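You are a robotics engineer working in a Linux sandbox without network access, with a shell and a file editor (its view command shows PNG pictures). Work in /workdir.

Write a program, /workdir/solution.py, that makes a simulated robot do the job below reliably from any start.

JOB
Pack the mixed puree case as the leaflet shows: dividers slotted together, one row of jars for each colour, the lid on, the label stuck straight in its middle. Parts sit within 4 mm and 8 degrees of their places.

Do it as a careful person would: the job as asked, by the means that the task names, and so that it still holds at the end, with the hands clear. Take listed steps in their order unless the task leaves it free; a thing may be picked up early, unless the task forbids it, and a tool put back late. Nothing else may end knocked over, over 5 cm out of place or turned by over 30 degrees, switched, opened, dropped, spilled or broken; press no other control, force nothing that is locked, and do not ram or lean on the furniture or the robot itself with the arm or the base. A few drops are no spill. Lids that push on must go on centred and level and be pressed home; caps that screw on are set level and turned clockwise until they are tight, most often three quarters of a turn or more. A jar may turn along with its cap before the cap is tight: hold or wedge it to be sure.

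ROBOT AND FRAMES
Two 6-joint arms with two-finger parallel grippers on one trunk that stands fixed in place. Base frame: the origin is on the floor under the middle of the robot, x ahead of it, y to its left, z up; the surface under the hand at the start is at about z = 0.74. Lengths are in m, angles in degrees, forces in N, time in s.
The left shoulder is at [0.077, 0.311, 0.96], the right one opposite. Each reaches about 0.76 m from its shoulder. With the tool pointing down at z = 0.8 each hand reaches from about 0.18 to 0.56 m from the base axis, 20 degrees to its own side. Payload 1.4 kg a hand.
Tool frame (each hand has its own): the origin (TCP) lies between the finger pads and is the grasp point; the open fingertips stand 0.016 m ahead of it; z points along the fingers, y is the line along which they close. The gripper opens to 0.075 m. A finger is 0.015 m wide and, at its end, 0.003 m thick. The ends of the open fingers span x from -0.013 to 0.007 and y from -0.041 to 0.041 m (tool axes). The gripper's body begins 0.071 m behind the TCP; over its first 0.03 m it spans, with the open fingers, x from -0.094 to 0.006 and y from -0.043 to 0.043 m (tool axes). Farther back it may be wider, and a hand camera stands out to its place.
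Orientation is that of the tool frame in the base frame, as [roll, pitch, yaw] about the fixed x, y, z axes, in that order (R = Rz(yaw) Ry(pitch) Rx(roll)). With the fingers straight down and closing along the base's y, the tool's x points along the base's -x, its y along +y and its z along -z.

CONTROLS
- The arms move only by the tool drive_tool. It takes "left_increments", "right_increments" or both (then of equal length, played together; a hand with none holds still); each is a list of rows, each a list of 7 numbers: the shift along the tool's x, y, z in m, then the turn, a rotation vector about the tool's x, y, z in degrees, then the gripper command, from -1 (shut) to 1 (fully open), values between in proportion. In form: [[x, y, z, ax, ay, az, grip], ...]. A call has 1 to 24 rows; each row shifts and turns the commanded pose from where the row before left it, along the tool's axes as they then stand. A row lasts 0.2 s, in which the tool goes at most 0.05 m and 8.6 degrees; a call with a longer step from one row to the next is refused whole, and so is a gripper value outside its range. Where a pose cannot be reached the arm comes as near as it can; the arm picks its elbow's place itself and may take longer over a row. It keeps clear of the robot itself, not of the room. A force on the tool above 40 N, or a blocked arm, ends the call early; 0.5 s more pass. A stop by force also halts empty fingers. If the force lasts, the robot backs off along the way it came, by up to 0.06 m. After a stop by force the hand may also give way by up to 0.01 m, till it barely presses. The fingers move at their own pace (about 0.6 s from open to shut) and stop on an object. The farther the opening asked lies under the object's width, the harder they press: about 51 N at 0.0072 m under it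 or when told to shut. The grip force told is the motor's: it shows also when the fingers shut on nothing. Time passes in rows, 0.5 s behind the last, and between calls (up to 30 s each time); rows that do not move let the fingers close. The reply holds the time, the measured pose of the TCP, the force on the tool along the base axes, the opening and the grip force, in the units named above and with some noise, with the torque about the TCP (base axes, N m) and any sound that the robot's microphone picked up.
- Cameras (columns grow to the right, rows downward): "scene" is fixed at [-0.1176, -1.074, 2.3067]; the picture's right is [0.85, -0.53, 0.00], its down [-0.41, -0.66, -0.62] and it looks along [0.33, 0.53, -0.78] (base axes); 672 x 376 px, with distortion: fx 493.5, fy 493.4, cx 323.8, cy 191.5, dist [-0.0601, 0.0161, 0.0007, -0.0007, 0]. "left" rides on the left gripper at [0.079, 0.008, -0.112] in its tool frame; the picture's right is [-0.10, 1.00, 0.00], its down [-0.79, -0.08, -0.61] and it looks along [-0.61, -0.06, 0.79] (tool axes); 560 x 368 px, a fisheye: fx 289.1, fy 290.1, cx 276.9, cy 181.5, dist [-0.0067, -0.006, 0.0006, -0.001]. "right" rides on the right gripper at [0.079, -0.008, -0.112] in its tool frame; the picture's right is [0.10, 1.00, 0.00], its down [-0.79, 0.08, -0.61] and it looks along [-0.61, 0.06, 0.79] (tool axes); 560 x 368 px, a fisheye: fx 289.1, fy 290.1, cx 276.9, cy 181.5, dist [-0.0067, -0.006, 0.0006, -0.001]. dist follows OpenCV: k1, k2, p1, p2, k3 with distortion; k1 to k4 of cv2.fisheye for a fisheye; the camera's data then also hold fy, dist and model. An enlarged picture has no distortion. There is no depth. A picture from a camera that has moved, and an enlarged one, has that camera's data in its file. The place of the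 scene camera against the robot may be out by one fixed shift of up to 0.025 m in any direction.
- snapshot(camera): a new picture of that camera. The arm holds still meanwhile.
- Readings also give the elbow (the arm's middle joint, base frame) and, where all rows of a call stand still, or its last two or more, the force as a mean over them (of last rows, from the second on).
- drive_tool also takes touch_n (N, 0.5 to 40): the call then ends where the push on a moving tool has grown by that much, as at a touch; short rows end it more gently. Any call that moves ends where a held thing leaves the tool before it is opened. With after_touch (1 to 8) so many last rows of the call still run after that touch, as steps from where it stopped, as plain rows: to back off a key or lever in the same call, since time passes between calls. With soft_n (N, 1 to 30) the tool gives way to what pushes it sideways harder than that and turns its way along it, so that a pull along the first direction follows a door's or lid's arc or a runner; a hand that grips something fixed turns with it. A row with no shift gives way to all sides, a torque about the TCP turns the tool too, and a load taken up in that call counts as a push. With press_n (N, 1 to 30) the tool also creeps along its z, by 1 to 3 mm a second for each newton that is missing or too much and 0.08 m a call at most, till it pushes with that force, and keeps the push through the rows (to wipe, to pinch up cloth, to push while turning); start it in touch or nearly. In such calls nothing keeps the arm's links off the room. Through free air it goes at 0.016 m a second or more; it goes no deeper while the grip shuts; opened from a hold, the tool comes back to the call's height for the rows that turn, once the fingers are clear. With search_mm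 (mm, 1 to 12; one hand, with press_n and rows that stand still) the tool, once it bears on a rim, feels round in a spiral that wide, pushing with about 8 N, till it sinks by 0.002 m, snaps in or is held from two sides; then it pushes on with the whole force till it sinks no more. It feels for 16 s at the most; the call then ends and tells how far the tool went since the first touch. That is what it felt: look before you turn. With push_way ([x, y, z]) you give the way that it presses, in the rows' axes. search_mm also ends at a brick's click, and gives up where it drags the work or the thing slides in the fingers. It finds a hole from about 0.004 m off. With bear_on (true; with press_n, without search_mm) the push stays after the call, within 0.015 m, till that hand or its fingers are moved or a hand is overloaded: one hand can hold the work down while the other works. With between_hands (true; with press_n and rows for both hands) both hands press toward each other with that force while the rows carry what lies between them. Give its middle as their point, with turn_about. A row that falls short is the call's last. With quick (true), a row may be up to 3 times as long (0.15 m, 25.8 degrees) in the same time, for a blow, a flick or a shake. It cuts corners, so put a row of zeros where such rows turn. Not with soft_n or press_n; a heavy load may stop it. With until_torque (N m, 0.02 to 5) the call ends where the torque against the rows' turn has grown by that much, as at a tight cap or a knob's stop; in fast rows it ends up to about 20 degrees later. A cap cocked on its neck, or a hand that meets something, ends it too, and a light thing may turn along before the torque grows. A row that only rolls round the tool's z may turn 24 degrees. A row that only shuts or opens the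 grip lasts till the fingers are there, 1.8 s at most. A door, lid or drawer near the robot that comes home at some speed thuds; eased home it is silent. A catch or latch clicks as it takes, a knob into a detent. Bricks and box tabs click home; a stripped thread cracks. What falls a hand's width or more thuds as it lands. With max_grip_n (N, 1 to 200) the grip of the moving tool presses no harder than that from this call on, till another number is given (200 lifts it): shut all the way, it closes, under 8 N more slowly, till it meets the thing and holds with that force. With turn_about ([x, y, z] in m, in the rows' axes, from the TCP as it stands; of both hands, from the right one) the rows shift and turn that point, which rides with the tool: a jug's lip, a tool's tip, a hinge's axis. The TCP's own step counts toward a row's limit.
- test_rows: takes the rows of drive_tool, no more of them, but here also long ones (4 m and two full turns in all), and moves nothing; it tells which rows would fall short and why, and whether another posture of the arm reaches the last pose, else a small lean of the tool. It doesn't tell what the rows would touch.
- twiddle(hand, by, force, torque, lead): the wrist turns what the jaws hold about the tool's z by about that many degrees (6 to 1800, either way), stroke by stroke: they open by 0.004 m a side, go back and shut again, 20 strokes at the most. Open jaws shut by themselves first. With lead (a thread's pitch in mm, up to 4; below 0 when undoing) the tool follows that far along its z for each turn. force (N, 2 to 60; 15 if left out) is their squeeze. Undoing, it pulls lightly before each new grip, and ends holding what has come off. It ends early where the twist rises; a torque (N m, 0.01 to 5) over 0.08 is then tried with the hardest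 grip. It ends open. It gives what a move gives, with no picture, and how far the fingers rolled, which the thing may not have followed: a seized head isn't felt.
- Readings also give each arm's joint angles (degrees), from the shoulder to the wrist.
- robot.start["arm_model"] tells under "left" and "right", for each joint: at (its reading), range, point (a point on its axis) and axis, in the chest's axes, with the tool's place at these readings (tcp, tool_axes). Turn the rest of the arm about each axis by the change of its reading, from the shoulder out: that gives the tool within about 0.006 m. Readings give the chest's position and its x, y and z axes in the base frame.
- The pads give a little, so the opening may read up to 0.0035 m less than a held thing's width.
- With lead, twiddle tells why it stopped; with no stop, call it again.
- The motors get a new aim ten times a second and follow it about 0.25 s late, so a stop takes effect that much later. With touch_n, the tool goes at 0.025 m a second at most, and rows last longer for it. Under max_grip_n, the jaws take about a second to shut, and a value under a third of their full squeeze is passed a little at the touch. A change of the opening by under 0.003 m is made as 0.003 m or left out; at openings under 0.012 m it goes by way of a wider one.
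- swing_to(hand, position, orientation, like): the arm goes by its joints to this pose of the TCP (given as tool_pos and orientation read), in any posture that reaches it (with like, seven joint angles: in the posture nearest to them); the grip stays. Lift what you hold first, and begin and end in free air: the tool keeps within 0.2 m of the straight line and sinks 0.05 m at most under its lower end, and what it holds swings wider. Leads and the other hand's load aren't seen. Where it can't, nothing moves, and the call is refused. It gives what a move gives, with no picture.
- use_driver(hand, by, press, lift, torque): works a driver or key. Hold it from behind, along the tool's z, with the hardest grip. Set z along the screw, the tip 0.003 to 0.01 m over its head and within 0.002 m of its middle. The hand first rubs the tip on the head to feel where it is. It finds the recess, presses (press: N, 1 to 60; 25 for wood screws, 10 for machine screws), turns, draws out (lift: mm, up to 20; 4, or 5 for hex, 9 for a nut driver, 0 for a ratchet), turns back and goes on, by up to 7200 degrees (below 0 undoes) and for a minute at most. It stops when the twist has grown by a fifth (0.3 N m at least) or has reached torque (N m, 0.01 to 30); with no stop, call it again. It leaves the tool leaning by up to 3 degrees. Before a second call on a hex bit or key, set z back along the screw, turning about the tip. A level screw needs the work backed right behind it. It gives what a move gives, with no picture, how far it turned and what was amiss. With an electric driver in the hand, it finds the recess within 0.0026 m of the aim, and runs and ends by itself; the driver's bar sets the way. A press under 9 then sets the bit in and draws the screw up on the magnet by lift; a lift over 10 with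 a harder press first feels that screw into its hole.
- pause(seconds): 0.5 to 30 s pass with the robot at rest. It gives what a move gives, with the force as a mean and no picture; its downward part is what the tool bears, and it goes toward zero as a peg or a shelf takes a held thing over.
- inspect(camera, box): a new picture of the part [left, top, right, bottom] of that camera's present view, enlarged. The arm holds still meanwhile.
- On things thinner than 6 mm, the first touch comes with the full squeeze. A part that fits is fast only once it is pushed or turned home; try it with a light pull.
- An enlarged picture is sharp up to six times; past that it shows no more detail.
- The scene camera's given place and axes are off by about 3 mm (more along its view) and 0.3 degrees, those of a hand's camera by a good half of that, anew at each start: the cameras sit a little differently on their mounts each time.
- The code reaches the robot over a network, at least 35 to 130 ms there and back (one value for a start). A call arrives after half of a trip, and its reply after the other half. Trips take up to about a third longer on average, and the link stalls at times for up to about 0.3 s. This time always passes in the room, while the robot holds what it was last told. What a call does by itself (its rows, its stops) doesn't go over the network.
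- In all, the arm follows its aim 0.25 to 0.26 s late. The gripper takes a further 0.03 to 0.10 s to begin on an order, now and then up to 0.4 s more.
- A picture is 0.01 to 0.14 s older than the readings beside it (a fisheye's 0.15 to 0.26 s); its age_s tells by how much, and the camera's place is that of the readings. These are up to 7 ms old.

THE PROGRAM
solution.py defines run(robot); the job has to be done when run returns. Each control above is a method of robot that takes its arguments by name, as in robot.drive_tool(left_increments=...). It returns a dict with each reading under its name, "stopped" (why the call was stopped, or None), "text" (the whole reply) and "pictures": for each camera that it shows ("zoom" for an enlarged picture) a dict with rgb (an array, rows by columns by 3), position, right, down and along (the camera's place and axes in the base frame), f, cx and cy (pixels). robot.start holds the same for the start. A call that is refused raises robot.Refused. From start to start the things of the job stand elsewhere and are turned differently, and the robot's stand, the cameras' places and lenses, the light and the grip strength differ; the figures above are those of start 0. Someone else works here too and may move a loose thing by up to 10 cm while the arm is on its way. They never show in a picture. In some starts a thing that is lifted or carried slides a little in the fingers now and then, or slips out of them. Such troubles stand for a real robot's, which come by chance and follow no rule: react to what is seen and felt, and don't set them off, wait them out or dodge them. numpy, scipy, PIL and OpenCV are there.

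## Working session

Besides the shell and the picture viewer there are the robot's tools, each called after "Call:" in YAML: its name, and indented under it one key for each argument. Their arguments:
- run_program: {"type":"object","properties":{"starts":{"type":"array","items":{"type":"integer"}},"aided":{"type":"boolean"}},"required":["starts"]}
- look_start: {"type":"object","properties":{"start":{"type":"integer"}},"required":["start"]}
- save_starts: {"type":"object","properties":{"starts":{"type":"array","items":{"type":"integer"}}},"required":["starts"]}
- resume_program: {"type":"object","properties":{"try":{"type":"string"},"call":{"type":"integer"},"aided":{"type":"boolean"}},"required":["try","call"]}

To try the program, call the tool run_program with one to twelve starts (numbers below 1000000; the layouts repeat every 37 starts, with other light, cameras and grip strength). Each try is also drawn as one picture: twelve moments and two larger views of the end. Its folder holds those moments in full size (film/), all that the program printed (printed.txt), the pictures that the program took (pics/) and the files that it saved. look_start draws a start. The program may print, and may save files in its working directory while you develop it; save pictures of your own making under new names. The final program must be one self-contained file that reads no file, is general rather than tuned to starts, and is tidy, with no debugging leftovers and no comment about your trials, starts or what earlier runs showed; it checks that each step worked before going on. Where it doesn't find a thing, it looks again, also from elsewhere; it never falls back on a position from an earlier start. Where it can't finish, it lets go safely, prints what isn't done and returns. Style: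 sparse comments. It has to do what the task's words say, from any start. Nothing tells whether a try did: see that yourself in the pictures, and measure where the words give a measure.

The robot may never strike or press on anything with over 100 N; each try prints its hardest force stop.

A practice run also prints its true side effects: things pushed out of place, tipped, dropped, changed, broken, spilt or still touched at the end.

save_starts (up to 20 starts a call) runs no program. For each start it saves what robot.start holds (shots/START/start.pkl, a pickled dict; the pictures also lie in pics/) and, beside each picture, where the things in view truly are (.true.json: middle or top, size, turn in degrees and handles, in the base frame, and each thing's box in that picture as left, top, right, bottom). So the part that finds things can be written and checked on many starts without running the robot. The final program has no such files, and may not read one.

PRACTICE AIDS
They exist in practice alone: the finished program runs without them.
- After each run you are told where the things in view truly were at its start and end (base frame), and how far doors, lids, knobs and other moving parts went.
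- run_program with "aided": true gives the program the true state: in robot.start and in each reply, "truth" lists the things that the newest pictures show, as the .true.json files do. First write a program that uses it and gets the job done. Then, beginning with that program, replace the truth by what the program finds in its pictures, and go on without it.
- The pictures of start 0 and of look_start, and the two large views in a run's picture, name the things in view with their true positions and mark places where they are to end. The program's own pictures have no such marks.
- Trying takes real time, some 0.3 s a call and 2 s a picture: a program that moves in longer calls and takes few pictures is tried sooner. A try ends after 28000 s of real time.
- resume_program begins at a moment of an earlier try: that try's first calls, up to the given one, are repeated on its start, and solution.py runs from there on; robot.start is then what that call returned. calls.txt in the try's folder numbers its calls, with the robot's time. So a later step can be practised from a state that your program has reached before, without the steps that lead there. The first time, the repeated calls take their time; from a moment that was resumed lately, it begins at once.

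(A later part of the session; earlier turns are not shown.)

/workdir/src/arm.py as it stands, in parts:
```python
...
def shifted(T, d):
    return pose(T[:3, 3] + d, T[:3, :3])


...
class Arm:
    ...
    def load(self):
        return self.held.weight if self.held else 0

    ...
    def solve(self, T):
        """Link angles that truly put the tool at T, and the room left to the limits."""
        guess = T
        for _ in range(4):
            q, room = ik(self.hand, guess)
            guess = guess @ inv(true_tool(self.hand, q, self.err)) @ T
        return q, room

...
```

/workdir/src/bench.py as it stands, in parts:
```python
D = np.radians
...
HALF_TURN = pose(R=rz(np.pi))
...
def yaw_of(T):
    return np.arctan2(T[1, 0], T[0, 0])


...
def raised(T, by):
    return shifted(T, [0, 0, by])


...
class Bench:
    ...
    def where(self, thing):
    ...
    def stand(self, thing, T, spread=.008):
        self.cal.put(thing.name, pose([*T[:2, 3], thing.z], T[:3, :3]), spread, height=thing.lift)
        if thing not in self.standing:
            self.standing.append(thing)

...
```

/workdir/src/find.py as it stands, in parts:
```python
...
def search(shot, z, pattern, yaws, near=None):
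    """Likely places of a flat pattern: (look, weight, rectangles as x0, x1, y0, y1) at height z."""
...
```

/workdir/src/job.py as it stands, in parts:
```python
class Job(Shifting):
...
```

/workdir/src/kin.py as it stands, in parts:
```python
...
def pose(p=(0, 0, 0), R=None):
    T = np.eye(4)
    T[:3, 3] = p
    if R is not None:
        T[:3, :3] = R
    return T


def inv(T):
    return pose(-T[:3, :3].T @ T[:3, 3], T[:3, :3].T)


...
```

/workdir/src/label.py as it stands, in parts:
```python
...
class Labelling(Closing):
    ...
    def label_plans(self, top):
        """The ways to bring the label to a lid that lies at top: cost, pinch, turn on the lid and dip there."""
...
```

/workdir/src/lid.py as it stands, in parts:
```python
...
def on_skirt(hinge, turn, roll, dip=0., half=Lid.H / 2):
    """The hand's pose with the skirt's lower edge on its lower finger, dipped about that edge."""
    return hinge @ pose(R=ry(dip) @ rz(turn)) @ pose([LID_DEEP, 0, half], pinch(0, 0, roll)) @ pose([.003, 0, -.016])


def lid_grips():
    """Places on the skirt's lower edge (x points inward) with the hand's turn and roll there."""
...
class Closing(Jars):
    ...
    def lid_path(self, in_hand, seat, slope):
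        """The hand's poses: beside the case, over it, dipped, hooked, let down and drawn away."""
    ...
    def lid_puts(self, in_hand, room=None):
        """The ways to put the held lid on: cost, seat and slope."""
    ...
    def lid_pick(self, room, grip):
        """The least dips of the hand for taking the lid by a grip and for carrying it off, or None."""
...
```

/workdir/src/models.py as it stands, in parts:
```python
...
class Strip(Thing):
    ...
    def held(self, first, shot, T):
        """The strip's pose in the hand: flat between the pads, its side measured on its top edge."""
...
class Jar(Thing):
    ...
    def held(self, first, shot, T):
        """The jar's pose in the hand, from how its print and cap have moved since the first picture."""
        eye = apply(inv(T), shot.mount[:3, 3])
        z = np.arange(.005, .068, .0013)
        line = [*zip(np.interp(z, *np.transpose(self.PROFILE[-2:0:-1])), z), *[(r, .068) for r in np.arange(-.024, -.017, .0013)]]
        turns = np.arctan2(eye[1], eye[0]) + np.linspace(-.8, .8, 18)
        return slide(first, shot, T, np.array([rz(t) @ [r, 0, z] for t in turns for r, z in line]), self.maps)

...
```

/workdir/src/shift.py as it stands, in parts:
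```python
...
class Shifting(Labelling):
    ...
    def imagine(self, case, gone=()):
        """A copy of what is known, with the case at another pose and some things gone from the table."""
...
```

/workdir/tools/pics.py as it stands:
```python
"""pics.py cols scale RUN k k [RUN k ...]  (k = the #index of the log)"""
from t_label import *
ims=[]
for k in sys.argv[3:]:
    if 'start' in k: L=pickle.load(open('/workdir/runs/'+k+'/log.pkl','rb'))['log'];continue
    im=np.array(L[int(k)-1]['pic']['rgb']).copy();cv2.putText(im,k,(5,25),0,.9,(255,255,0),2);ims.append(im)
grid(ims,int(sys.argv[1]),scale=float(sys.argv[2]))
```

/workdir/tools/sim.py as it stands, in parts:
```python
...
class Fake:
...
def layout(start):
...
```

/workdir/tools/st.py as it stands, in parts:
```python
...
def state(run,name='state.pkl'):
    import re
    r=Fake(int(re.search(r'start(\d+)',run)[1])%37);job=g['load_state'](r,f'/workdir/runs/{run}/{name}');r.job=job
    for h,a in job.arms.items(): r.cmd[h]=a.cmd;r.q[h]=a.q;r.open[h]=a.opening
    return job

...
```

View /tmp/m.png

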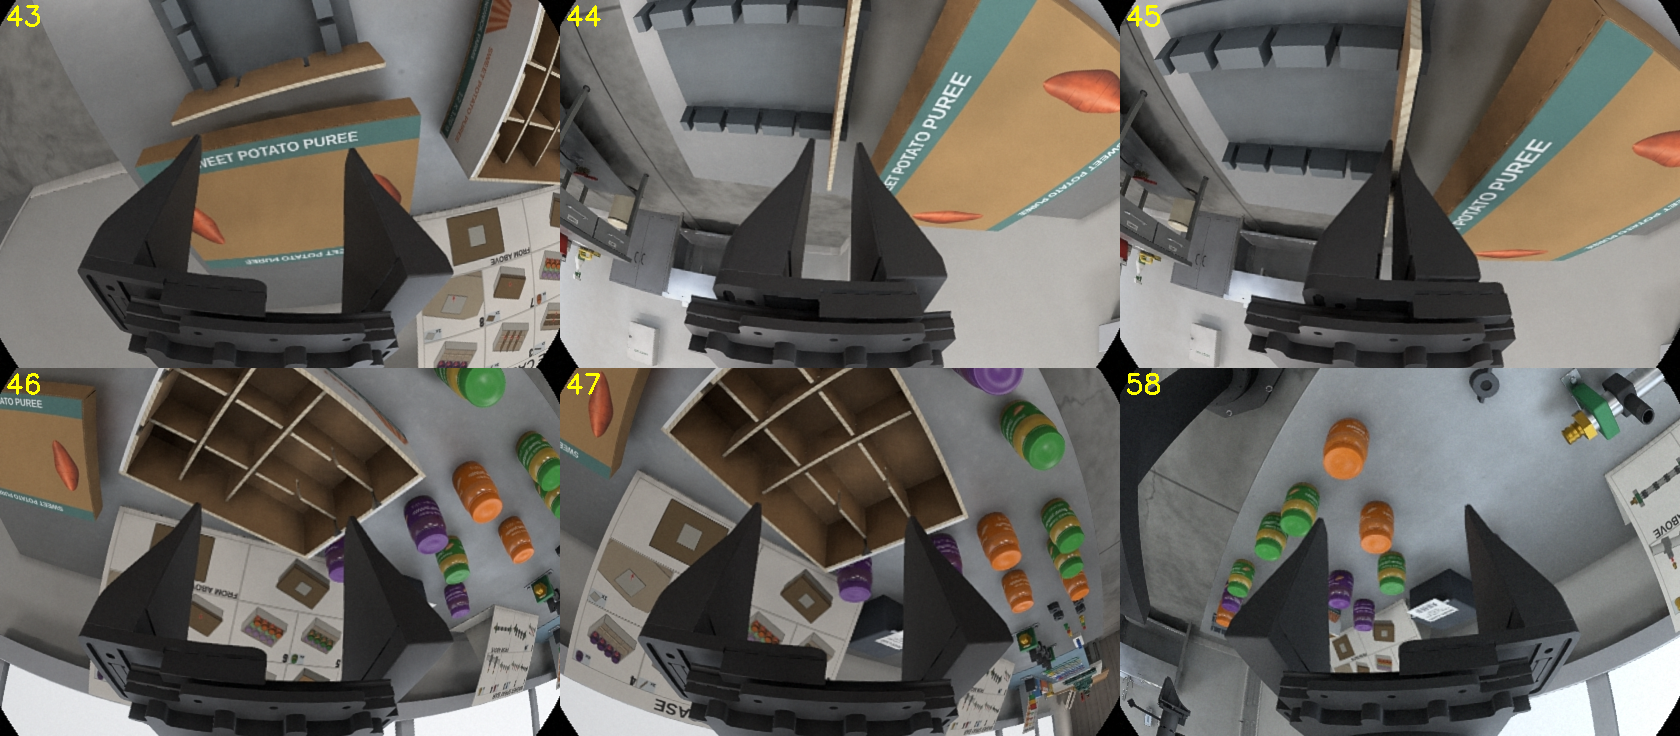

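```bash
cd /workdir; cat runs/049_start10/printed.txt | head; grep -E " (note|stopped|clear|laid) " runs/049_start10/log.txt | cut -c1-260; tail -14 runs/049_start10/log.txt | cut -c1-200; ls -la --time-style=full-iso runs/049_start10/ | tail -8;  ls -la --time-style=full-iso runs/049_start1{3,1,5}/log.txt; ls runs/049_start13/film; cd tools; python3 - <<'E'
import pickle
L=pickle.load(open('/workdir/runs/049_start13/log.pkl','rb'))['log']
print([(k+1) for k,s in enumerate(L[45:60],45) if s['hand']=='right'])
E
```

```text
#117/741 note lid plan (0.4853 -0.4732 0.7701|[ 0.   0.  -3.9]) [-30. -90.  42.  18.]
#120/758 note trouble the case is not seen under the lid
#122/769 note trouble the lid does not reach the case
#115/736 state 2
#116/739 check right lid n185/186 odd1.3 d[1.7 0.1 2.1] [-0.1  0.   0.3]
#117/741 check right lid n156/157 odd1.0 d[-0.3 -0.5  0.8] [-0.1  0.   0. ]
#117/741 note lid plan (0.4853 -0.4732 0.7701|[ 0.   0.  -3.9]) [-30. -90.  42.  18.]
#118/745 check right lid n110/121 odd1.3 d[ 1.3 -0.9  0.4] [-0.1 -0.   0.1]
#118/749 pinched 0.0479 0.05298
#119/755 check left case n129/129 odd0.7 d[-0.1 -1.  -0.4] [ 0.  -0.   0.1]
#120/758 watch lid n90/102 odd3.7 d[-16.6   8.8  -1.2] [ 1.8  1.1 -8.5]
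#120/758 note trouble the case is not seen under the lid
#120/758 state 2
#121/765 check left case n120/120 odd0.5 d[-0.2  0.4  0.2] [ 0.1  0.  -0. ]
#122/767 check left case n121/121 odd1.5 d[-0.   1.4 -0.4] [ 0.1  0.  -0. ]
#122/769 note trouble the lid does not reach the case
#122/769 state 2
-rw-r--r--  1 agent agent  87177 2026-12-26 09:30:16.270452510 +0000 state_580.pkl
-rw-r--r--  1 agent agent  87337 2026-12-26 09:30:47.397351125 +0000 state_621.pkl
-rw-r--r--  1 agent agent  87497 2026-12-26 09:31:19.110628154 +0000 state_659.pkl
-rw-r--r--  1 agent agent  87657 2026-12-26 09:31:50.956831646 +0000 state_697.pkl
-rw-r--r--  1 agent agent  87817 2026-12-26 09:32:27.459006441 +0000 state_736.pkl
-rw-r--r--  1 agent agent  88296 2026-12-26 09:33:07.817792455 +0000 state_758.pkl
-rw-r--r--  1 agent agent  88296 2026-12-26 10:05:05.167365342 +0000 state_769.pkl
-rw-r--r--  1 agent agent  84616 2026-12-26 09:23:57.593531541 +0000 state_83.pkl
-rw-r--r-- 1 agent agent  43781 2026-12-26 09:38:04.931491996 +0000 runs/049_start11/log.txt
-rw-r--r-- 1 agent agent 111057 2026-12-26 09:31:38.683167965 +0000 runs/049_start13/log.txt
-rw-r--r-- 1 agent agent  93208 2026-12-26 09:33:40.519172418 +0000 runs/049_start15/log.txt
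00_0s.png
01_41s.png
02_72s.png
03_129s.png
04_186s.png
05_256s.png
06_318s.png
07_438s.png
08_613s.png
09_811s.png
10_907s.png
11_1054s.png
[46, 47, 48, 49, 50, 51, 52, 60]
```

```bash
cd /workdir/tools; python3 pics.py 3 1 049_start13 48 49 50 049_start15 68 69 70 
```

```text
(no output)
```

View /tmp/m.png

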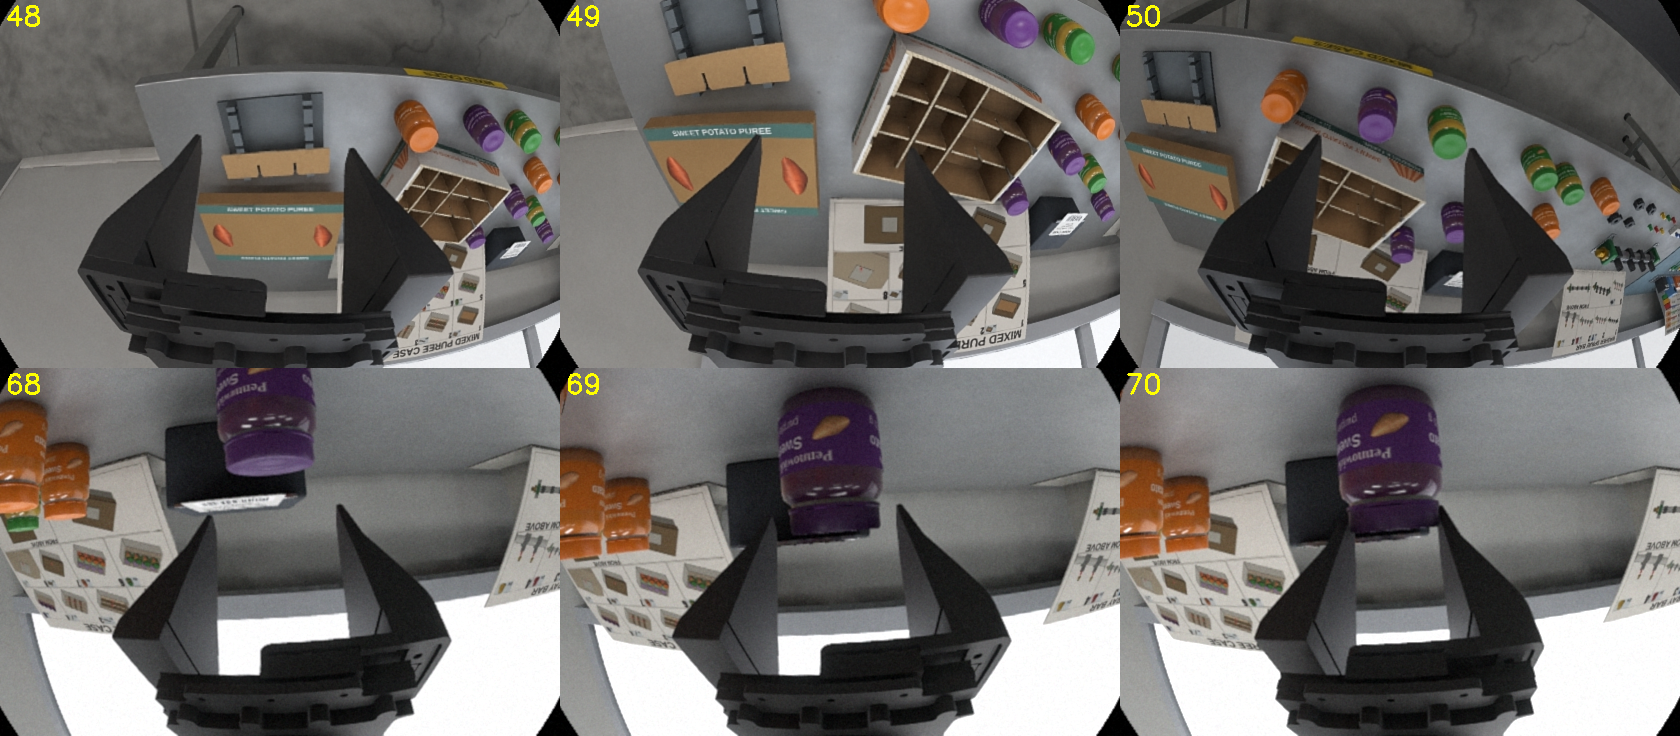

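```bash
cd /workdir; ls -la --time-style=full-iso runs/049_start10/pics | tail -6;  ls -la --time-style=full-iso runs/049_start10/log.txt; cat tools/pics.py; cat tools/ov.py; free -m; ps aux --sort=-%cpu | head -5 | cut -c1-150
```

```text
-rw-r--r-- 1 agent agent    272 1970-01-01 00:00:00.000000000 +0000 814_left.json
-rw-r--r-- 1 agent agent 246395 1970-01-01 00:00:00.000000000 +0000 814_left.png
-rw-r--r-- 1 agent agent    275 1970-01-01 00:00:00.000000000 +0000 821_left.json
-rw-r--r-- 1 agent agent 257164 1970-01-01 00:00:00.000000000 +0000 821_left.png
-rw-r--r-- 1 agent agent    276 1970-01-01 00:00:00.000000000 +0000 823_left.json
-rw-r--r-- 1 agent agent 256419 1970-01-01 00:00:00.000000000 +0000 823_left.png
-rw-r--r-- 1 agent agent 36483 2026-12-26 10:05:05.167365342 +0000 runs/049_start10/log.txt
"""pics.py cols scale RUN k k [RUN k ...]  (k = the #index of the log)"""
from t_label import *
ims=[]
for k in sys.argv[3:]:
    if 'start' in k: L=pickle.load(open('/workdir/runs/'+k+'/log.pkl','rb'))['log'];continue
    im=np.array(L[int(k)-1]['pic']['rgb']).copy();cv2.putText(im,k,(5,25),0,.9,(255,255,0),2);ims.append(im)
grid(ims,int(sys.argv[1]),scale=float(sys.argv[2]))
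"""ov.py cols scale RUN k.. : pictures with held things' expected outlines"""
from t_label import *
from t_label import g
S=logged(sys.argv[3]);ims=[]
import itertools
for k in sys.argv[4:]:
    s=S[int(k)-1];im=np.array(s.e['pic']['rgb']).copy()
    for h,(n,T) in list(s.e['held'].items())+[(None,x) for x in s.e['things'].items() if x[0] in('case','lid','label','rack')]:
        sol={'lid':Lid,'case':Case,'label':Label,'rack':Rack}.get(n,Jar if 'jar' in n else None)
        if sol is None: continue
        P=outline_balls(sol.solids)[:,:3];Q=apply(inv(s.camera())@T,P);uv=s.project(Q[Q[:,2]>.01])
        for u in uv:
            if np.isfinite(u).all() and abs(u).max()<2000: cv2.circle(im,tuple(int(v) for v in u),1,(255,0,0) if h else (0,255,255),-1)
    cv2.putText(im,k,(5,25),0,.9,(255,255,0),2);ims.append(im)
grid(ims,int(sys.argv[1]),scale=float(sys.argv[2]))
               total        used        free      shared  buff/cache   available
Mem:            3984         358        3308          13         556        3626
Swap:              0           0           0
USER       PID %CPU %MEM    VSZ   RSS TTY      STAT START   TIME COMMAND
root        51  2.5  0.0      0     0 ?        S    01:27  13:07 [kswapd0]
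root         1  0.3  0.3  66024 13744 ?        S<Ll 01:27   1:59 /process_api --firecracker-init --addr 0.0.0.0:2024 --max-ws-buffer-size 32768 --bloc
root      5803  0.2  0.0      0     0 ?        I    04:45   0:45 [kdamond.0]
```

```bash
cd /workdir; ls runs/049_start10/pics | grep png | tail -7 | tr '\n' ' '; cd tools; python3 - <<'E'
import glob,cv2,numpy as np
fs=sorted(glob.glob('/workdir/runs/049_start10/pics/*.png'))[-6:]
ims=[cv2.imread(f) for f in fs]
cv2.imwrite('/tmp/m.png',np.vstack([np.hstack(ims[:3]),np.hstack(ims[3:])]))
E
```

```text
794_right.png 796_right.png 800_right.png 811_left.png 814_left.png 821_left.png 823_left.png 
```

View /tmp/m.png

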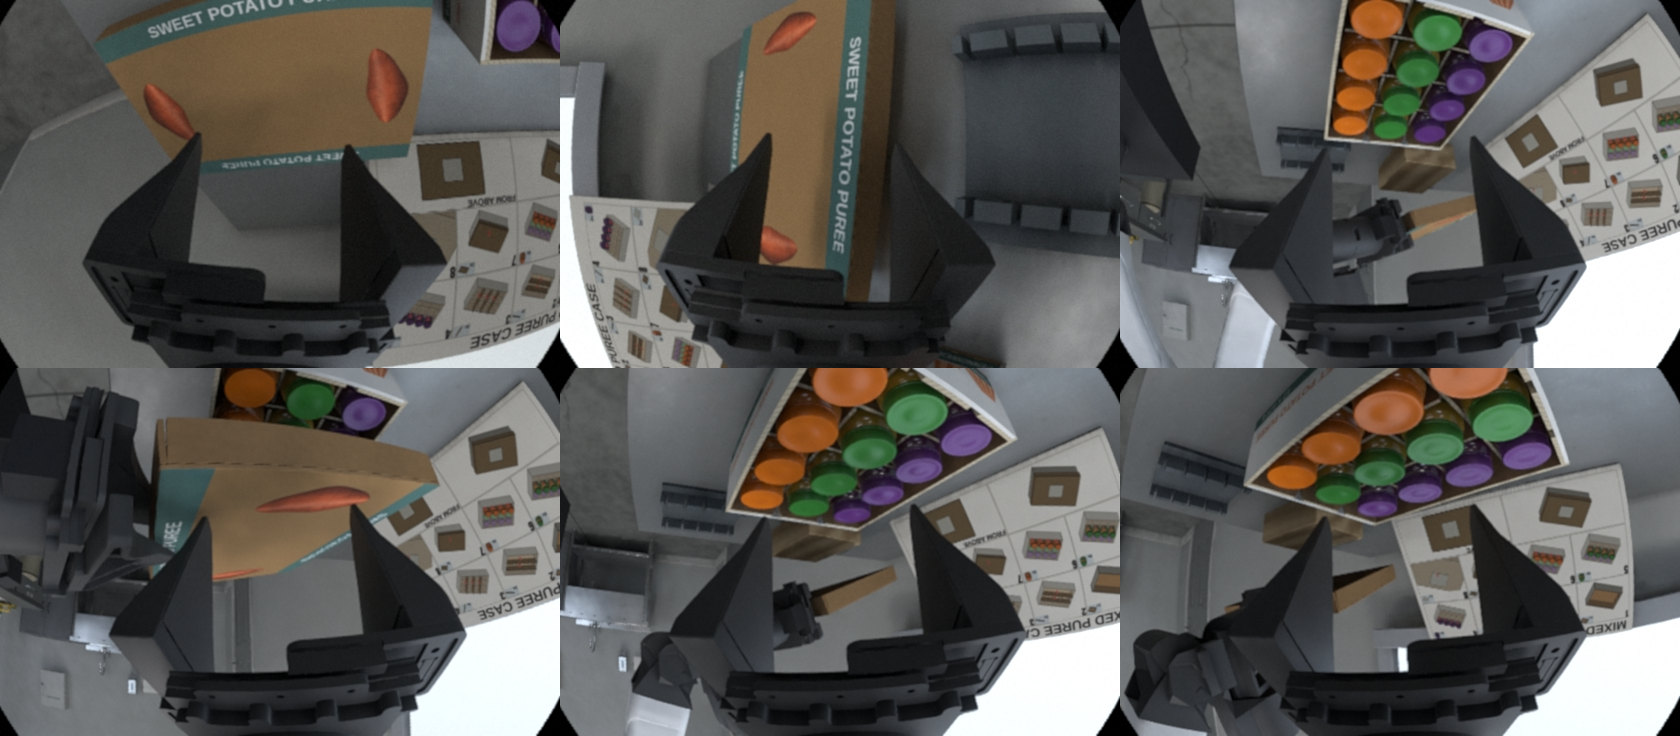

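```bash
cd /workdir/runs; for d in 0[2-4]*_start*; do [ -f $d/log.txt ] || continue; n=$(grep -c " width " $d/log.txt); m=$(grep -c " held .*strip" $d/log.txt); l=$(grep -E "note lost|stopped.*(slipped|left the tool)" $d/log.txt | head -2 | cut -c1-70 | tr '\n' '|'); [ $((n+m)) -gt 3 ] && echo "$d j$n s$m $l"; done
```

```text
027_start0 j0 s10 
027_start16 j2 s10 
029_start0 j5 s10 
029_start1 j0 s8 
029_start16 j7 s10 #79 note lost green jar 1 stopped in row 2 (left hand): the held thing|#79 stopped left the green jar 1 slipped out|
031_start0 j5 s5 #51 note lost purple jar 2 stopped in row 8 (right hand): the held thi|#51 stopped right the purple jar 2 slipped out|
032_start0 j13 s5 
032_start16 j12 s5 
032_start2 j12 s5 
032_start5 j12 s5 
033_start12 j15 s5 
033_start18 j15 s5 
033_start9 j12 s5 
040_start12 j15 s5 
040_start3 j17 s5 
040_start4 j3 s5 
040_start9 j15 s5 
043_start0 j15 s5 
043_start1 j15 s5 
043_start12 j15 s5 
043_start2 j16 s5 #64/466 text ['stopped in row 10 (right hand): the held thing left the|#64/466 note lost purple jar 2 stopped in row 10 (right hand): the hel|
043_start4 j17 s5 
043_start5 j15 s5 
043_start6 j11 s5 
043_start7 j8 s5 #80/576 text ['stopped in row 5 (left hand): the held thing left the t|#80/576 note lost green jar 3 stopped in row 5 (left hand): the held t|
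048_start10 j12 s5 #133/861 text ['stopped in row 1 (right hand): the held thing left the|#133/861 stopped right stopped in row 1 (right hand): the held thing l|
048_start13 j13 s5 
048_start14 j4 s5 #63/397 text ['stopped in row 9 (right hand): the held thing left the |#63/397 note lost purple jar 1 stopped in row 9 (right hand): the held|
048_start8 j12 s5 
049_start10 j12 s5 
049_start11 j12 s5 
049_start13 j0 s4 #45/284 text ['stopped in row 8 (right hand): the held thing left the |#45/284 note lost short strip 3 stopped in row 8 (right hand): the hel|
049_start15 j4 s5 #70/432 text ['stopped in row 10 (left hand): the held thing left the |#70/432 note lost purple jar 4 stopped in row 10 (left hand): the held|
```

```bash
cd /workdir; sed -n '/^#134\//,/^#145\//p' runs/049_start11/log.txt | grep -vE "peel|press|state" | cut -c1-220; grep -hE " laid " runs/04[038]_start*/log.txt | cut -c1-80 | awk 'NR%2==0' | head -20
```

```text
#134/923 check left label n43/88 odd1.1 d[ -0.7 -10.9  -0.1] [-0.   0.   0.3]
#134/923 spot left label n88/92 odd0.7 d[-2.5 -4.   0.9] [ 0.2 -0.   0.6] 0.414 (0.5860 0.2380 0.8150|[  0.   0. -90.])
#134/923 spot left label None 0.1604 (0.5500 0.1450 0.8150|[   0.    0. -120.])
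#134/923 spot left label None 0.1602 (0.6100 0.2410 0.8150|[  0.   0. -90.])
#134/923 spot left label None 0.1589 (0.5830 0.2620 0.8150|[  0.   0. -90.])
#134/923 spot left label None 0.1443 (0.6550 0.1480 0.8150|[   0.    0. -126.])
#134/923 note label plan (0.5820 0.2404 0.8158|[  0.    0.  -89.4]) -1 [-16. -90.  29.]
#135/927 check left label n69/92 odd2.7 d[-3.5 -1.2 -1.7] [-0.  0. -0.]
#136/941 sight n144/161 odd0.2 d[-0.5 -0.2 -0.3] [-0.  0.  0.] n50/75 odd1.5 d[ 0.8  0.5 -4.4] [-6.7  2.4 -0.9] (0.0023 0.0316 0.0141|[-35.8   1.6  -2.2])
#136/943 hover 6.709 [0.2 0.1 1.1]
#137/944 sight n137/149 odd0.3 d[-0.4 -0.3 -0.2] [-0.  0. -0.] n44/51 odd0.5 d[ 0.3 -0.2 -0.3] [ 0.   0.7 -0.4] (0.0001 0.0375 0.0077|[-35.9   2.5  -2. ])
#137/948 hover 6.722 [ 0.5 -0.1 -0.5]
#138/949 sight n134/146 odd0.3 d[-0.4 -0.2  0.1] [-0.  0.  0.] n46/52 odd0.2 d[-0.2  0.  -0.1] [-0.1  0.1  0.1] (-0.0011 0.0380 0.0043|[-35.9   2.7  -1.2])
#138/956 hover 6.867 [ 0.4 -1.  -1.2]
#139/962 sight n139/154 odd0.4 d[-0.6 -0.2 -0.5] [-0.   0.1 -0. ] n25/37 odd0.5 d[-0.8 -0.8  0.2] [-0.3  0.1 -0.9] (-0.0002 0.0372 0.0002|[-14.7  -0.2  -0.9])
#139/962 lay 28.69 [0. 0. 0.] [-0.9 -0.8 -0.7]
#140/967 sight n140/158 odd0.4 d[-0.5 -0.  -0.7] [-0.   0.1  0. ] n30/37 odd0.4 d[-0.9 -0.2  0.9] [-1.3 -0.   0.3] (-0.0011 0.0378 0.0000|[-11.2   0.    0.3])
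#140/967 lay 19.73 [0.8 1.3 0. ] [ 0.6  0.1 -0.2]
#141/969 sight n137/152 odd0.5 d[-0.4 -0.2 -0.8] [-0.   0.1 -0.1] n32/37 odd0.2 d[0.3 0.2 0.4] [-0.6  0.   0.2] (0.0002 0.0382 -0.0000|[-6.   0.   0.2])
#141/969 lay 10.76 [1.2 1.3 0. ] [-0.2  0.3 -0.3]
#142/975 sight n136/149 odd0.4 d[-0.6 -0.3 -0.8] [ 0.   0.1 -0. ] n30/37 odd0.4 d[1.2 0.1 0.2] [-0.3  0.   0. ] (0.0012 0.0381 -0.0000|[-0.3  0.   0. ])
#142/975 lay 0 [1.2 0.8 0. ] [-0.8  0.6 -0.6]
#143/979 sight n137/149 odd0.4 d[-0.3 -0.6  0.1] [-0.1  0.1 -0. ] n34/37 odd0.4 d[1.  0.7 0.2] [-0.4  0.   0.2] (0.0009 0.0387 0.0000|[-0.4  0.   0.2])
#143/979 lay 0 [0.9 0.3 0. ] [ 0.2 -0.4 -0.4]
#144/988 check right lid n147/147 odd0.6 d[-0.3  2.2 -0.2] [-0.  0. -0.]
#144/988 sight n147/147 odd0.5 d[ 0. -0. -0.] [-0.1  0.1 -0. ] n85/92 odd0.8 d[ 1.2 -3.3  0.3] [0.3 0.4 0.5] (0.0009 0.0347 0.0005|[0.3 0.4 0.5])
#144/988 laid (0.0012 -0.0033 0.0003|[0.3 0.4 0.5])
#145/1043 check right lid n147/147 odd1.1 d[ 0.8 -0.6  0. ] [-0.  0.  0.]
#148 laid n70/92 odd1.3 d[-0.7  0.6  1.8] [-0.3  1.4  0.5]
#152 laid n92/92 odd0.9 d[ 0.9 -0.8  1.5] [-0.4  0.4  0.5]
#151 laid n79/92 odd1.1 d[2.6 2.1 1.2] [-0.5  0.2  0.4]
#154 laid n92/92 odd1.1 d[3.  2.1 1. ] [-0.3  0.4  0.3]
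#133/904 laid n76/92 odd1.5 d[-2.4  3.2  1.6] [0.6 0.8 2. ]
#135/912 laid n72/92 odd1.2 d[-0.1  2.4  1.2] [0.9 1.  1.3]
#139/985 laid n92/92 odd1.4 d[-2.8  2.6  1.6] [0.3 0.2 2. ]
#135/896 laid None
#139/902 laid None
#143/912 laid None
#147/922 laid None
#151/928 laid None
#155/938 laid None
#159/948 laid None
#163/954 laid None
#167/964 laid None
#171/974 laid None
#175/980 laid None
#139/912 laid n77/92 odd1.0 d[-1.3  2.2  1. ] [0.5 0.5 1.1]
#142/933 laid n92/92 odd1.2 d[-1.3  1.9  1.9] [0.4 0.2 1.1]
```

```bash
cd /workdir/tools; python3 pics.py 3 1 049_start11 136 139 140 141 143 144
```

```text
(no output)
```

View /tmp/m.png

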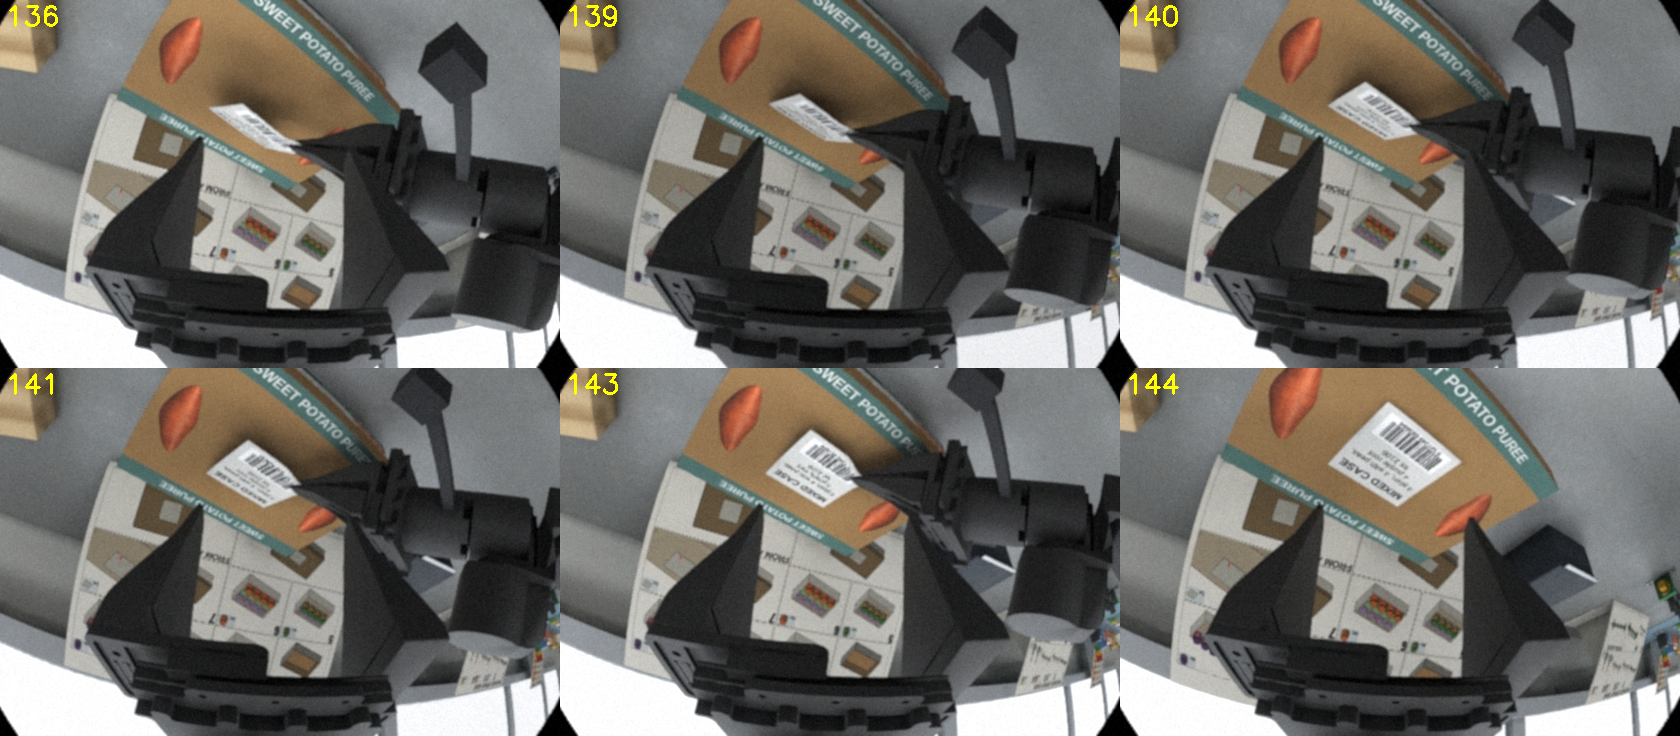

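```bash
cd /workdir/tools; cat st.py; cat stubs.py; cat t_label.py | head -40
```

```text
"state(run, file): a Job from a saved state, on the kinematic mock"
from sim import *
import sim
dbg=open('/workdir/src/dbg.py').read()
g['pickle']=pickle
exec(dbg[dbg.index('def load_state'):dbg.index('_run = run')],g)
def state(run,name='state.pkl'):
    import re
    r=Fake(int(re.search(r'start(\d+)',run)[1])%37);job=g['load_state'](r,f'/workdir/runs/{run}/{name}');r.job=job
    for h,a in job.arms.items(): r.cmd[h]=a.cmd;r.q[h]=a.q;r.open[h]=a.opening
    return job

Bench.picture=lambda self,arm:Pic(arm)
Bench.check=lambda *a,**k:True
exec(open('/workdir/tools/stubs.py').read(),g)
Bench.measure_held = lambda self, shot: True
true_mount = lambda shots: shots[0].arm.mount
Jar.shows_cap = lambda *a: True
Jars.count_cells = lambda *a: None
Closing.watch = lambda *a: None
Closing.lid_corners = lambda self: (apply(raised(self.where(self.case), .078), [[x, y, 0] for x in (-.1, .1) for y in (-.07, .07)]), np.zeros(3))
Labelling.sight_label = lambda self, shot, M, *a: M
Strip.shows_top = lambda *a: True
from dev import *
g=load('kin','view','track','shot','arm','world','find','models','room');globals().update(g)
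class logged:
    def __init__(s,path): s.L=pickle.load(open(path if '/' in path else f'/workdir/runs/{path}/log.pkl','rb'))['log']
    def __len__(s): return len(s.L)
    def __getitem__(s,k):
        if isinstance(k,slice): return (s[i] for i in range(*k.indices(len(s.L))))
        e=s.L[k];a=FakeArm(e['hand'],e['mount']);a.opening=e['opening'];a.q=e['link'].copy();a.err=e['err'][:18]
        if len(e['err'])>18: a.q+=e['err'][18:]*(a.q-[0,.4,1.4,1.,1.57,0])
        t=Shot(e['pic'],a);t.e=e;return t
def top(s,c,z,half=.08,res=.0004):
    x,y=np.meshgrid(np.arange(half,-half,-res),np.arange(half,-half,-res),indexing='ij')
    P=np.stack([x+c[0],y+c[1],0*x+z],-1);v,seen=s.at(s.raw.astype(np.float32),P);return v*(.3+.7*seen[...,None])
if __name__=='__main__':
    ims=[]
    import re
    for st in (3,0,13):
        S=logged(f'/workdir/runs/015_start{st}/log.pkl')
        c=[float(v) for v in re.search(r'label \S+ \((\S+) (\S+)',open(f'/workdir/runs/015_start{st}/log.txt').read()).groups()]
        print(st,len(S),c)
        ims+=[top(s,c,.815,.08,.0006) for s in S[-4:]]
    grid(ims,4)
```

```bash
cd /workdir/tools; cat > t_tmp.py <<'E'
from st import *
job=state('049_start10','state_769.pkl')
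arm=job.right
print(arm.held.name, job.where(job.case)[:3,3], np.degrees(yaw_of(job.where(job.case))))
for m in (.06,.03,.01,0):
    job.margin=m
    print(m,[ (round(c,2),round(np.degrees(s))) for c,_,s in job.lid_puts(arm.in_hand)])
job.margin=.06
for F in (pose(),HALF_TURN):
    path=job.lid_path(arm.in_hand,pose([0,0,.078])@F,D(9))
    print([round(arm.solve(T)[1],2) for T in path], np.degrees(arm.solve(path[3])[0]))
t=time.time();print(next(job.label_plans(raised(job.where(job.case),.078)),None) is not None,time.time()-t)
E
timeout 200 python3 t_tmp.py
```

```text
lid [ 0.5 -0.2  0.7] 92.83890092046275
0.06 []
0.03 []
0.01 []
0 []
[np.float64(-0.0), np.float64(-0.03), np.float64(-0.09), np.float64(-0.06), np.float64(-0.1), np.float64(-0.03)] [ 47.8  43.7 154.7 -91.3  26.7  68.2]
[np.float64(-8.06), np.float64(-6.56), np.float64(-6.66), np.float64(-6.96), np.float64(-7.0), np.float64(-8.32)] [ -2.5  96.8  13.8 150.8 108.  -97.1]
True 39.806220054626465
```

```bash
cd /workdir/tools; cat > t_tmp.py <<'E'
from st import *
import sys
for s in map(int,sys.argv[1:]):
    robot=Fake(s);L=layout(s);job=Job(robot);robot.job=job
    for t in (job.case,job.rack,job.lid,job.label): job.stand(t,L[t.name])
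    job.rack.strips=[]
    room=job.room(job.right,[job.lid,job.case],True)
    holds=[(g_,job.lid_pick(room,g_)) for g_ in lid_grips()]
    holds=[(a,b) for a,b in holds if b]
    C=L['case']
    print('layout',s,np.round(C[:2,3]*1e3),round(np.degrees(yaw_of(C))),'lid',np.round(L['lid'][:2,3]*1e3),round(np.degrees(yaw_of(L['lid']))),len(holds))
    job.margin=.1
    for dy in (.1,.05,0,-.05):
        row=[]
        for dx in (-.06,-.03,0,.03,.06,.09,.12):
            tr=job.imagine(shifted(C,[dx,dy,0]));r=tr.room(tr.right,[tr.lid],True)
            best=None
            for gr,(dip,slope) in sorted(holds,key=lambda h:np.sin(h[1][0])*(.3+abs(np.sin(h[0][1])))):
                if any(tr.lid_puts(inv(on_skirt(*gr)),r)): best='%2d/%3d'%(round(np.degrees(dip)),round(np.degrees(gr[1])));break
            row.append(best or '  --  ')
        print('  dy %5.2f'%dy,' '.join(row))
E
export OMP_NUM_THREADS=1; (timeout 280 python3 t_tmp.py 10 4 6 > /tmp/a.txt &) ; timeout 280 python3 t_tmp.py 14 16 7 9; sleep 8; cat /tmp/a.txt
```

```text
layout 14 [402. -55.] 92 lid [ 520. -360.] 101 44
  dy  0.10   --     --     --   36/-15 30/  0 30/  0 18/  0
  dy  0.05   --     --     --   36/-15 36/-15 36/-15 36/-15
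  dy  0.00   --     --     --     --   42/-45 42/-30 42/-15
  dy -0.05   --     --     --   42/-45 36/-45 36/-45 42/-30
layout 16 [ 499. -131.] 94 lid [ 628. -464.] 110 53
  dy  0.10   --   18/-15 12/-15 12/  0 12/  0 12/  0 12/  0
  dy  0.05   --   12/-30 12/-30 12/-30 12/  0 12/  0 12/  0
  dy  0.00   --     --     --   12/-30 12/-30 12/  0 12/  0
  dy -0.05   --     --     --     --     --   12/-30 12/  0
layout 7 [349. -61.] 3 lid [ 534. -334.] 87 50
  dy  0.10 30/  0 30/  0 30/  0 30/  0 30/  0 36/  0 36/-15
  dy  0.05 30/  0 30/  0 30/  0 30/  0 36/  0 42/-15 42/-15
  dy  0.00 30/  0 30/  0 36/  0 42/-15 42/-15 42/-15 42/-15
  dy -0.05 42/-15 42/-15 42/-15 42/-15 42/-15 42/-15 42/-15
layout 9 [446. -75.] 180 lid [ 554. -311.] 89 42
  dy  0.10 36/  0 36/  0 42/  0 42/  0 18/-15 12/-30 12/-30
  dy  0.05 36/  0 42/  0 42/  0 42/  0 42/  0 12/-30 12/-30
  dy  0.00 42/  0 42/  0 42/  0 42/  0 42/  0 12/-30 12/-30
  dy -0.05 42/-15 42/-15 36/-15 18/-30 12/-45 12/-45 12/-45
layout 10 [ 464. -208.] 93 lid [ 578. -495.] 86 46
  dy  0.10   --   24/-30 30/  0 30/  0 24/  0 24/  0 24/  0
  dy  0.05 24/-30 24/-15 30/  0 30/  0 30/  0 30/  0 24/  0
  dy  0.00 18/-30 24/-15 24/-15 12/ 45 12/ 30 30/  0 12/ 15
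  dy -0.05 12/ 45 12/ 45 12/ 30 12/ 30 12/ 30 12/ 15 12/ 15
layout 4 [414. -53.] 96 lid [ 643. -354.] 104 67
  dy  0.10   --     --   12/-15 12/-15 12/  0 12/  0 12/  0
  dy  0.05   --     --     --   30/-15 24/  0 12/-15 12/-15
  dy  0.00   --     --     --   30/-15 30/  0 30/  0 24/  0
  dy -0.05   --     --     --   30/-15 42/  0 36/  0 30/  0
layout 6 [443. -78.] 96 lid [ 594. -389.] 95 43
  dy  0.10   --   24/-15 24/  0 24/  0 24/  0 18/  0 12/  0
  dy  0.05   --     --     --   36/  0 36/  0 24/  0 18/  0
  dy  0.00   --     --     --   42/-45 42/-45 30/-15 12/ 30
  dy -0.05   --     --   42/-45 42/-45 42/-45 42/-45 12/ 30
```

```bash
cd /workdir; sed -n '/^#67\//,/^#74\//p' runs/049_start11/log.txt | cut -c1-200 | head -60
```

```text
#67/428 check left purple jar 4 n61/87 odd1.2 d[-0.5  0.5  1.3] [ 0.  -0.   0.1]
#68/430 check left purple jar 4 n45/65 odd1.2 d[-1.8  0.4  1.3] [ 0.  -0.1 -0.1]
#69/432 check left purple jar 4 n52/65 odd0.2 d[ 0.2 -0.3  0.2] [-0. -0. -0.]
#69/433 on cap [ 0.2 -0.9 -0.1]
#69/434 width 0.0437
#71/438 slide [0.2 0.1 0.7] 0.7395 0.7413
#71/438 check left case n63/75 odd3.8 d[-3.  -6.6  3.1] [-0.1  0.3 -0.2]
#71/440 sink 76.1 [ 0.3 -0.3  4.7]
#71/441 sink 64.3 [ 4.3 -2.9 11.8]
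#71/442 sink 51.0 [ 5.5 -3.5 13.4]
#71/443 text ['stopped in row 5 (left hand): the arm was blocked; the commanded pose is now the measured one']
#71/443 stopped left stopped in row 5 (left hand): the arm was blocked; the commanded pose is now the measured one
#71/443 note trouble stopped in row 5 (left hand): the arm was blocked; the commanded pose is now the measured one
#71/443 state 11
#72/449 check right case n65/102 odd2.2 d[-10.1   7.7  -0.1] [-0.   0.  -0.9]
#73/451 check right case n52/97 odd1.2 d[-0.8  0.9 -0.4] [ 0.1  0.  -0.2]
#73/451 check right case n57/97 odd0.7 d[-4.5  0.9 -0.4] [ 0.   0.  -0.2]
#73/451 spot right case n117/117 odd0.4 d[ 1.9 -1.5 -0.6] [0.  0.  0.6] 0.4467 (0.5440 -0.0950 0.7400|[ 0.  0. 75.])
#73/451 spot right case n100/117 odd0.5 d[-2.2  0.2 -1.8] [-0.7  0.3  0.5] 0.2207 (0.5590 -0.0470 0.7400|[ 0.  0. 75.])
#73/451 spot right case None 0.1631 (0.5650 -0.1310 0.7400|[  0.   0. 165.])
#73/451 spot right case None 0.151 (0.5380 -0.1190 0.7400|[ 0.  0. 75.])
#73/451 spot right case None 0.1422 (0.5500 -0.0710 0.7400|[ 0.  0. 75.])
#74/454 slide [0.2 0.1 0.7] 0.7622 0.7708
```

```bash
cd /workdir; cat > /tmp/q.py <<'E'
import re,glob,numpy as np
rows={}
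for f in sorted(glob.glob('runs/04[0-9]_start*/log.txt')):
    prev=''
    for l in open(f):
        m=re.match(r'#(\d+)\S* check (\w+) (case|lid|rack|label) n(\d+)/(\d+) odd(\S+) d\[([^\]]*)\]',l)
        if m and int(m[1])>19:
            kind=m[3]+('_lineup' if re.search(r' (slide|held) ',prev) and prev.split('/')[0]==l.split('/')[0] else '')
            d=np.array(m[7].split(),float)
            rows.setdefault(kind,[]).append((int(m[4])/int(m[5]),float(m[6]),np.linalg.norm(d[:2]),f[5:16],m[1],m[5]))
        prev=l
for k,r in rows.items():
    a=np.array([x[:3] for x in r]);print(k,len(r),'share',np.percentile(a[:,0],[1,3,10,50]).round(2),'odd',np.percentile(a[:,1],[50,90,97,99]).round(1),'d',np.percentile(a[:,2],[50,90,97,99]).round(1))
    if 'case' in k: print('   ',' '.join('%s#%s:%.2f/%.1f/%.0f'%(x[3].strip('/').replace('_start','_'),x[4],*x[:3]) for x in r if (x[0]<.75 or x[1]>3) and x[0]>.45 and x[1]<5)[:2500])
E
python3 /tmp/q.py
```

```text
case 607 share [0.73 0.8  0.96 1.  ] odd [0.8 1.4 1.8 2.2] d [1.1 2.1 3.3 4.2]
    040_12#71:0.70/0.4/0 040_3#76:0.73/0.4/1 040_3#111:0.74/0.8/1 040_3#116:0.75/0.5/2 040_4#79:0.71/0.4/1 040_9#62:0.73/0.5/1 040_9#102:0.74/0.5/1 049_11#72:0.64/2.2/13 049_11#73:0.54/1.2/1 049_11#73:0.59/0.7/5
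rack 191 share [0.81 0.87 0.94 1.  ] odd [1.2 1.9 2.3 2.5] d [0.7 1.3 1.6 2. ]
lid 166 share [0.58 0.61 0.69 1.  ] odd [0.7 1.5 3.2 4.1] d [0.6 1.7 3.2 8.7]
label 34 share [0.48 0.48 0.68 0.96] odd [0.9 1.4 2.  2.5] d [ 1.1  8.1 11.  11. ]
case_lineup 234 share [0.68 0.71 0.75 0.87] odd [0.7 1.2 2.  2.6] d [1.  2.3 3.2 4.1]
    043_0#62:0.70/0.5/2 043_0#67:0.64/1.0/1 043_1#103:0.71/0.6/2 043_2#57:0.74/0.7/2 043_2#60:0.73/1.0/3 043_2#82:0.67/0.5/1 043_4#61:0.73/1.0/2 043_4#66:0.72/0.3/1 043_5#57:0.67/0.5/1 043_6#77:0.74/0.4/1 043_7#62:0.71/0.5/1 043_7#67:0.71/0.4/1 048_10#75:0.70/0.6/2 048_10#81:0.71/1.7/1 048_10#99:0.74/1.1/2 048_13#65:0.70/0.7/1 048_13#94:0.73/0.4/1 048_14#82:0.71/0.6/2 049_10#60:0.72/0.3/1 049_10#66:0.72/1.7/2 049_11#71:0.84/3.8/7 049_11#92:0.73/0.5/1
```

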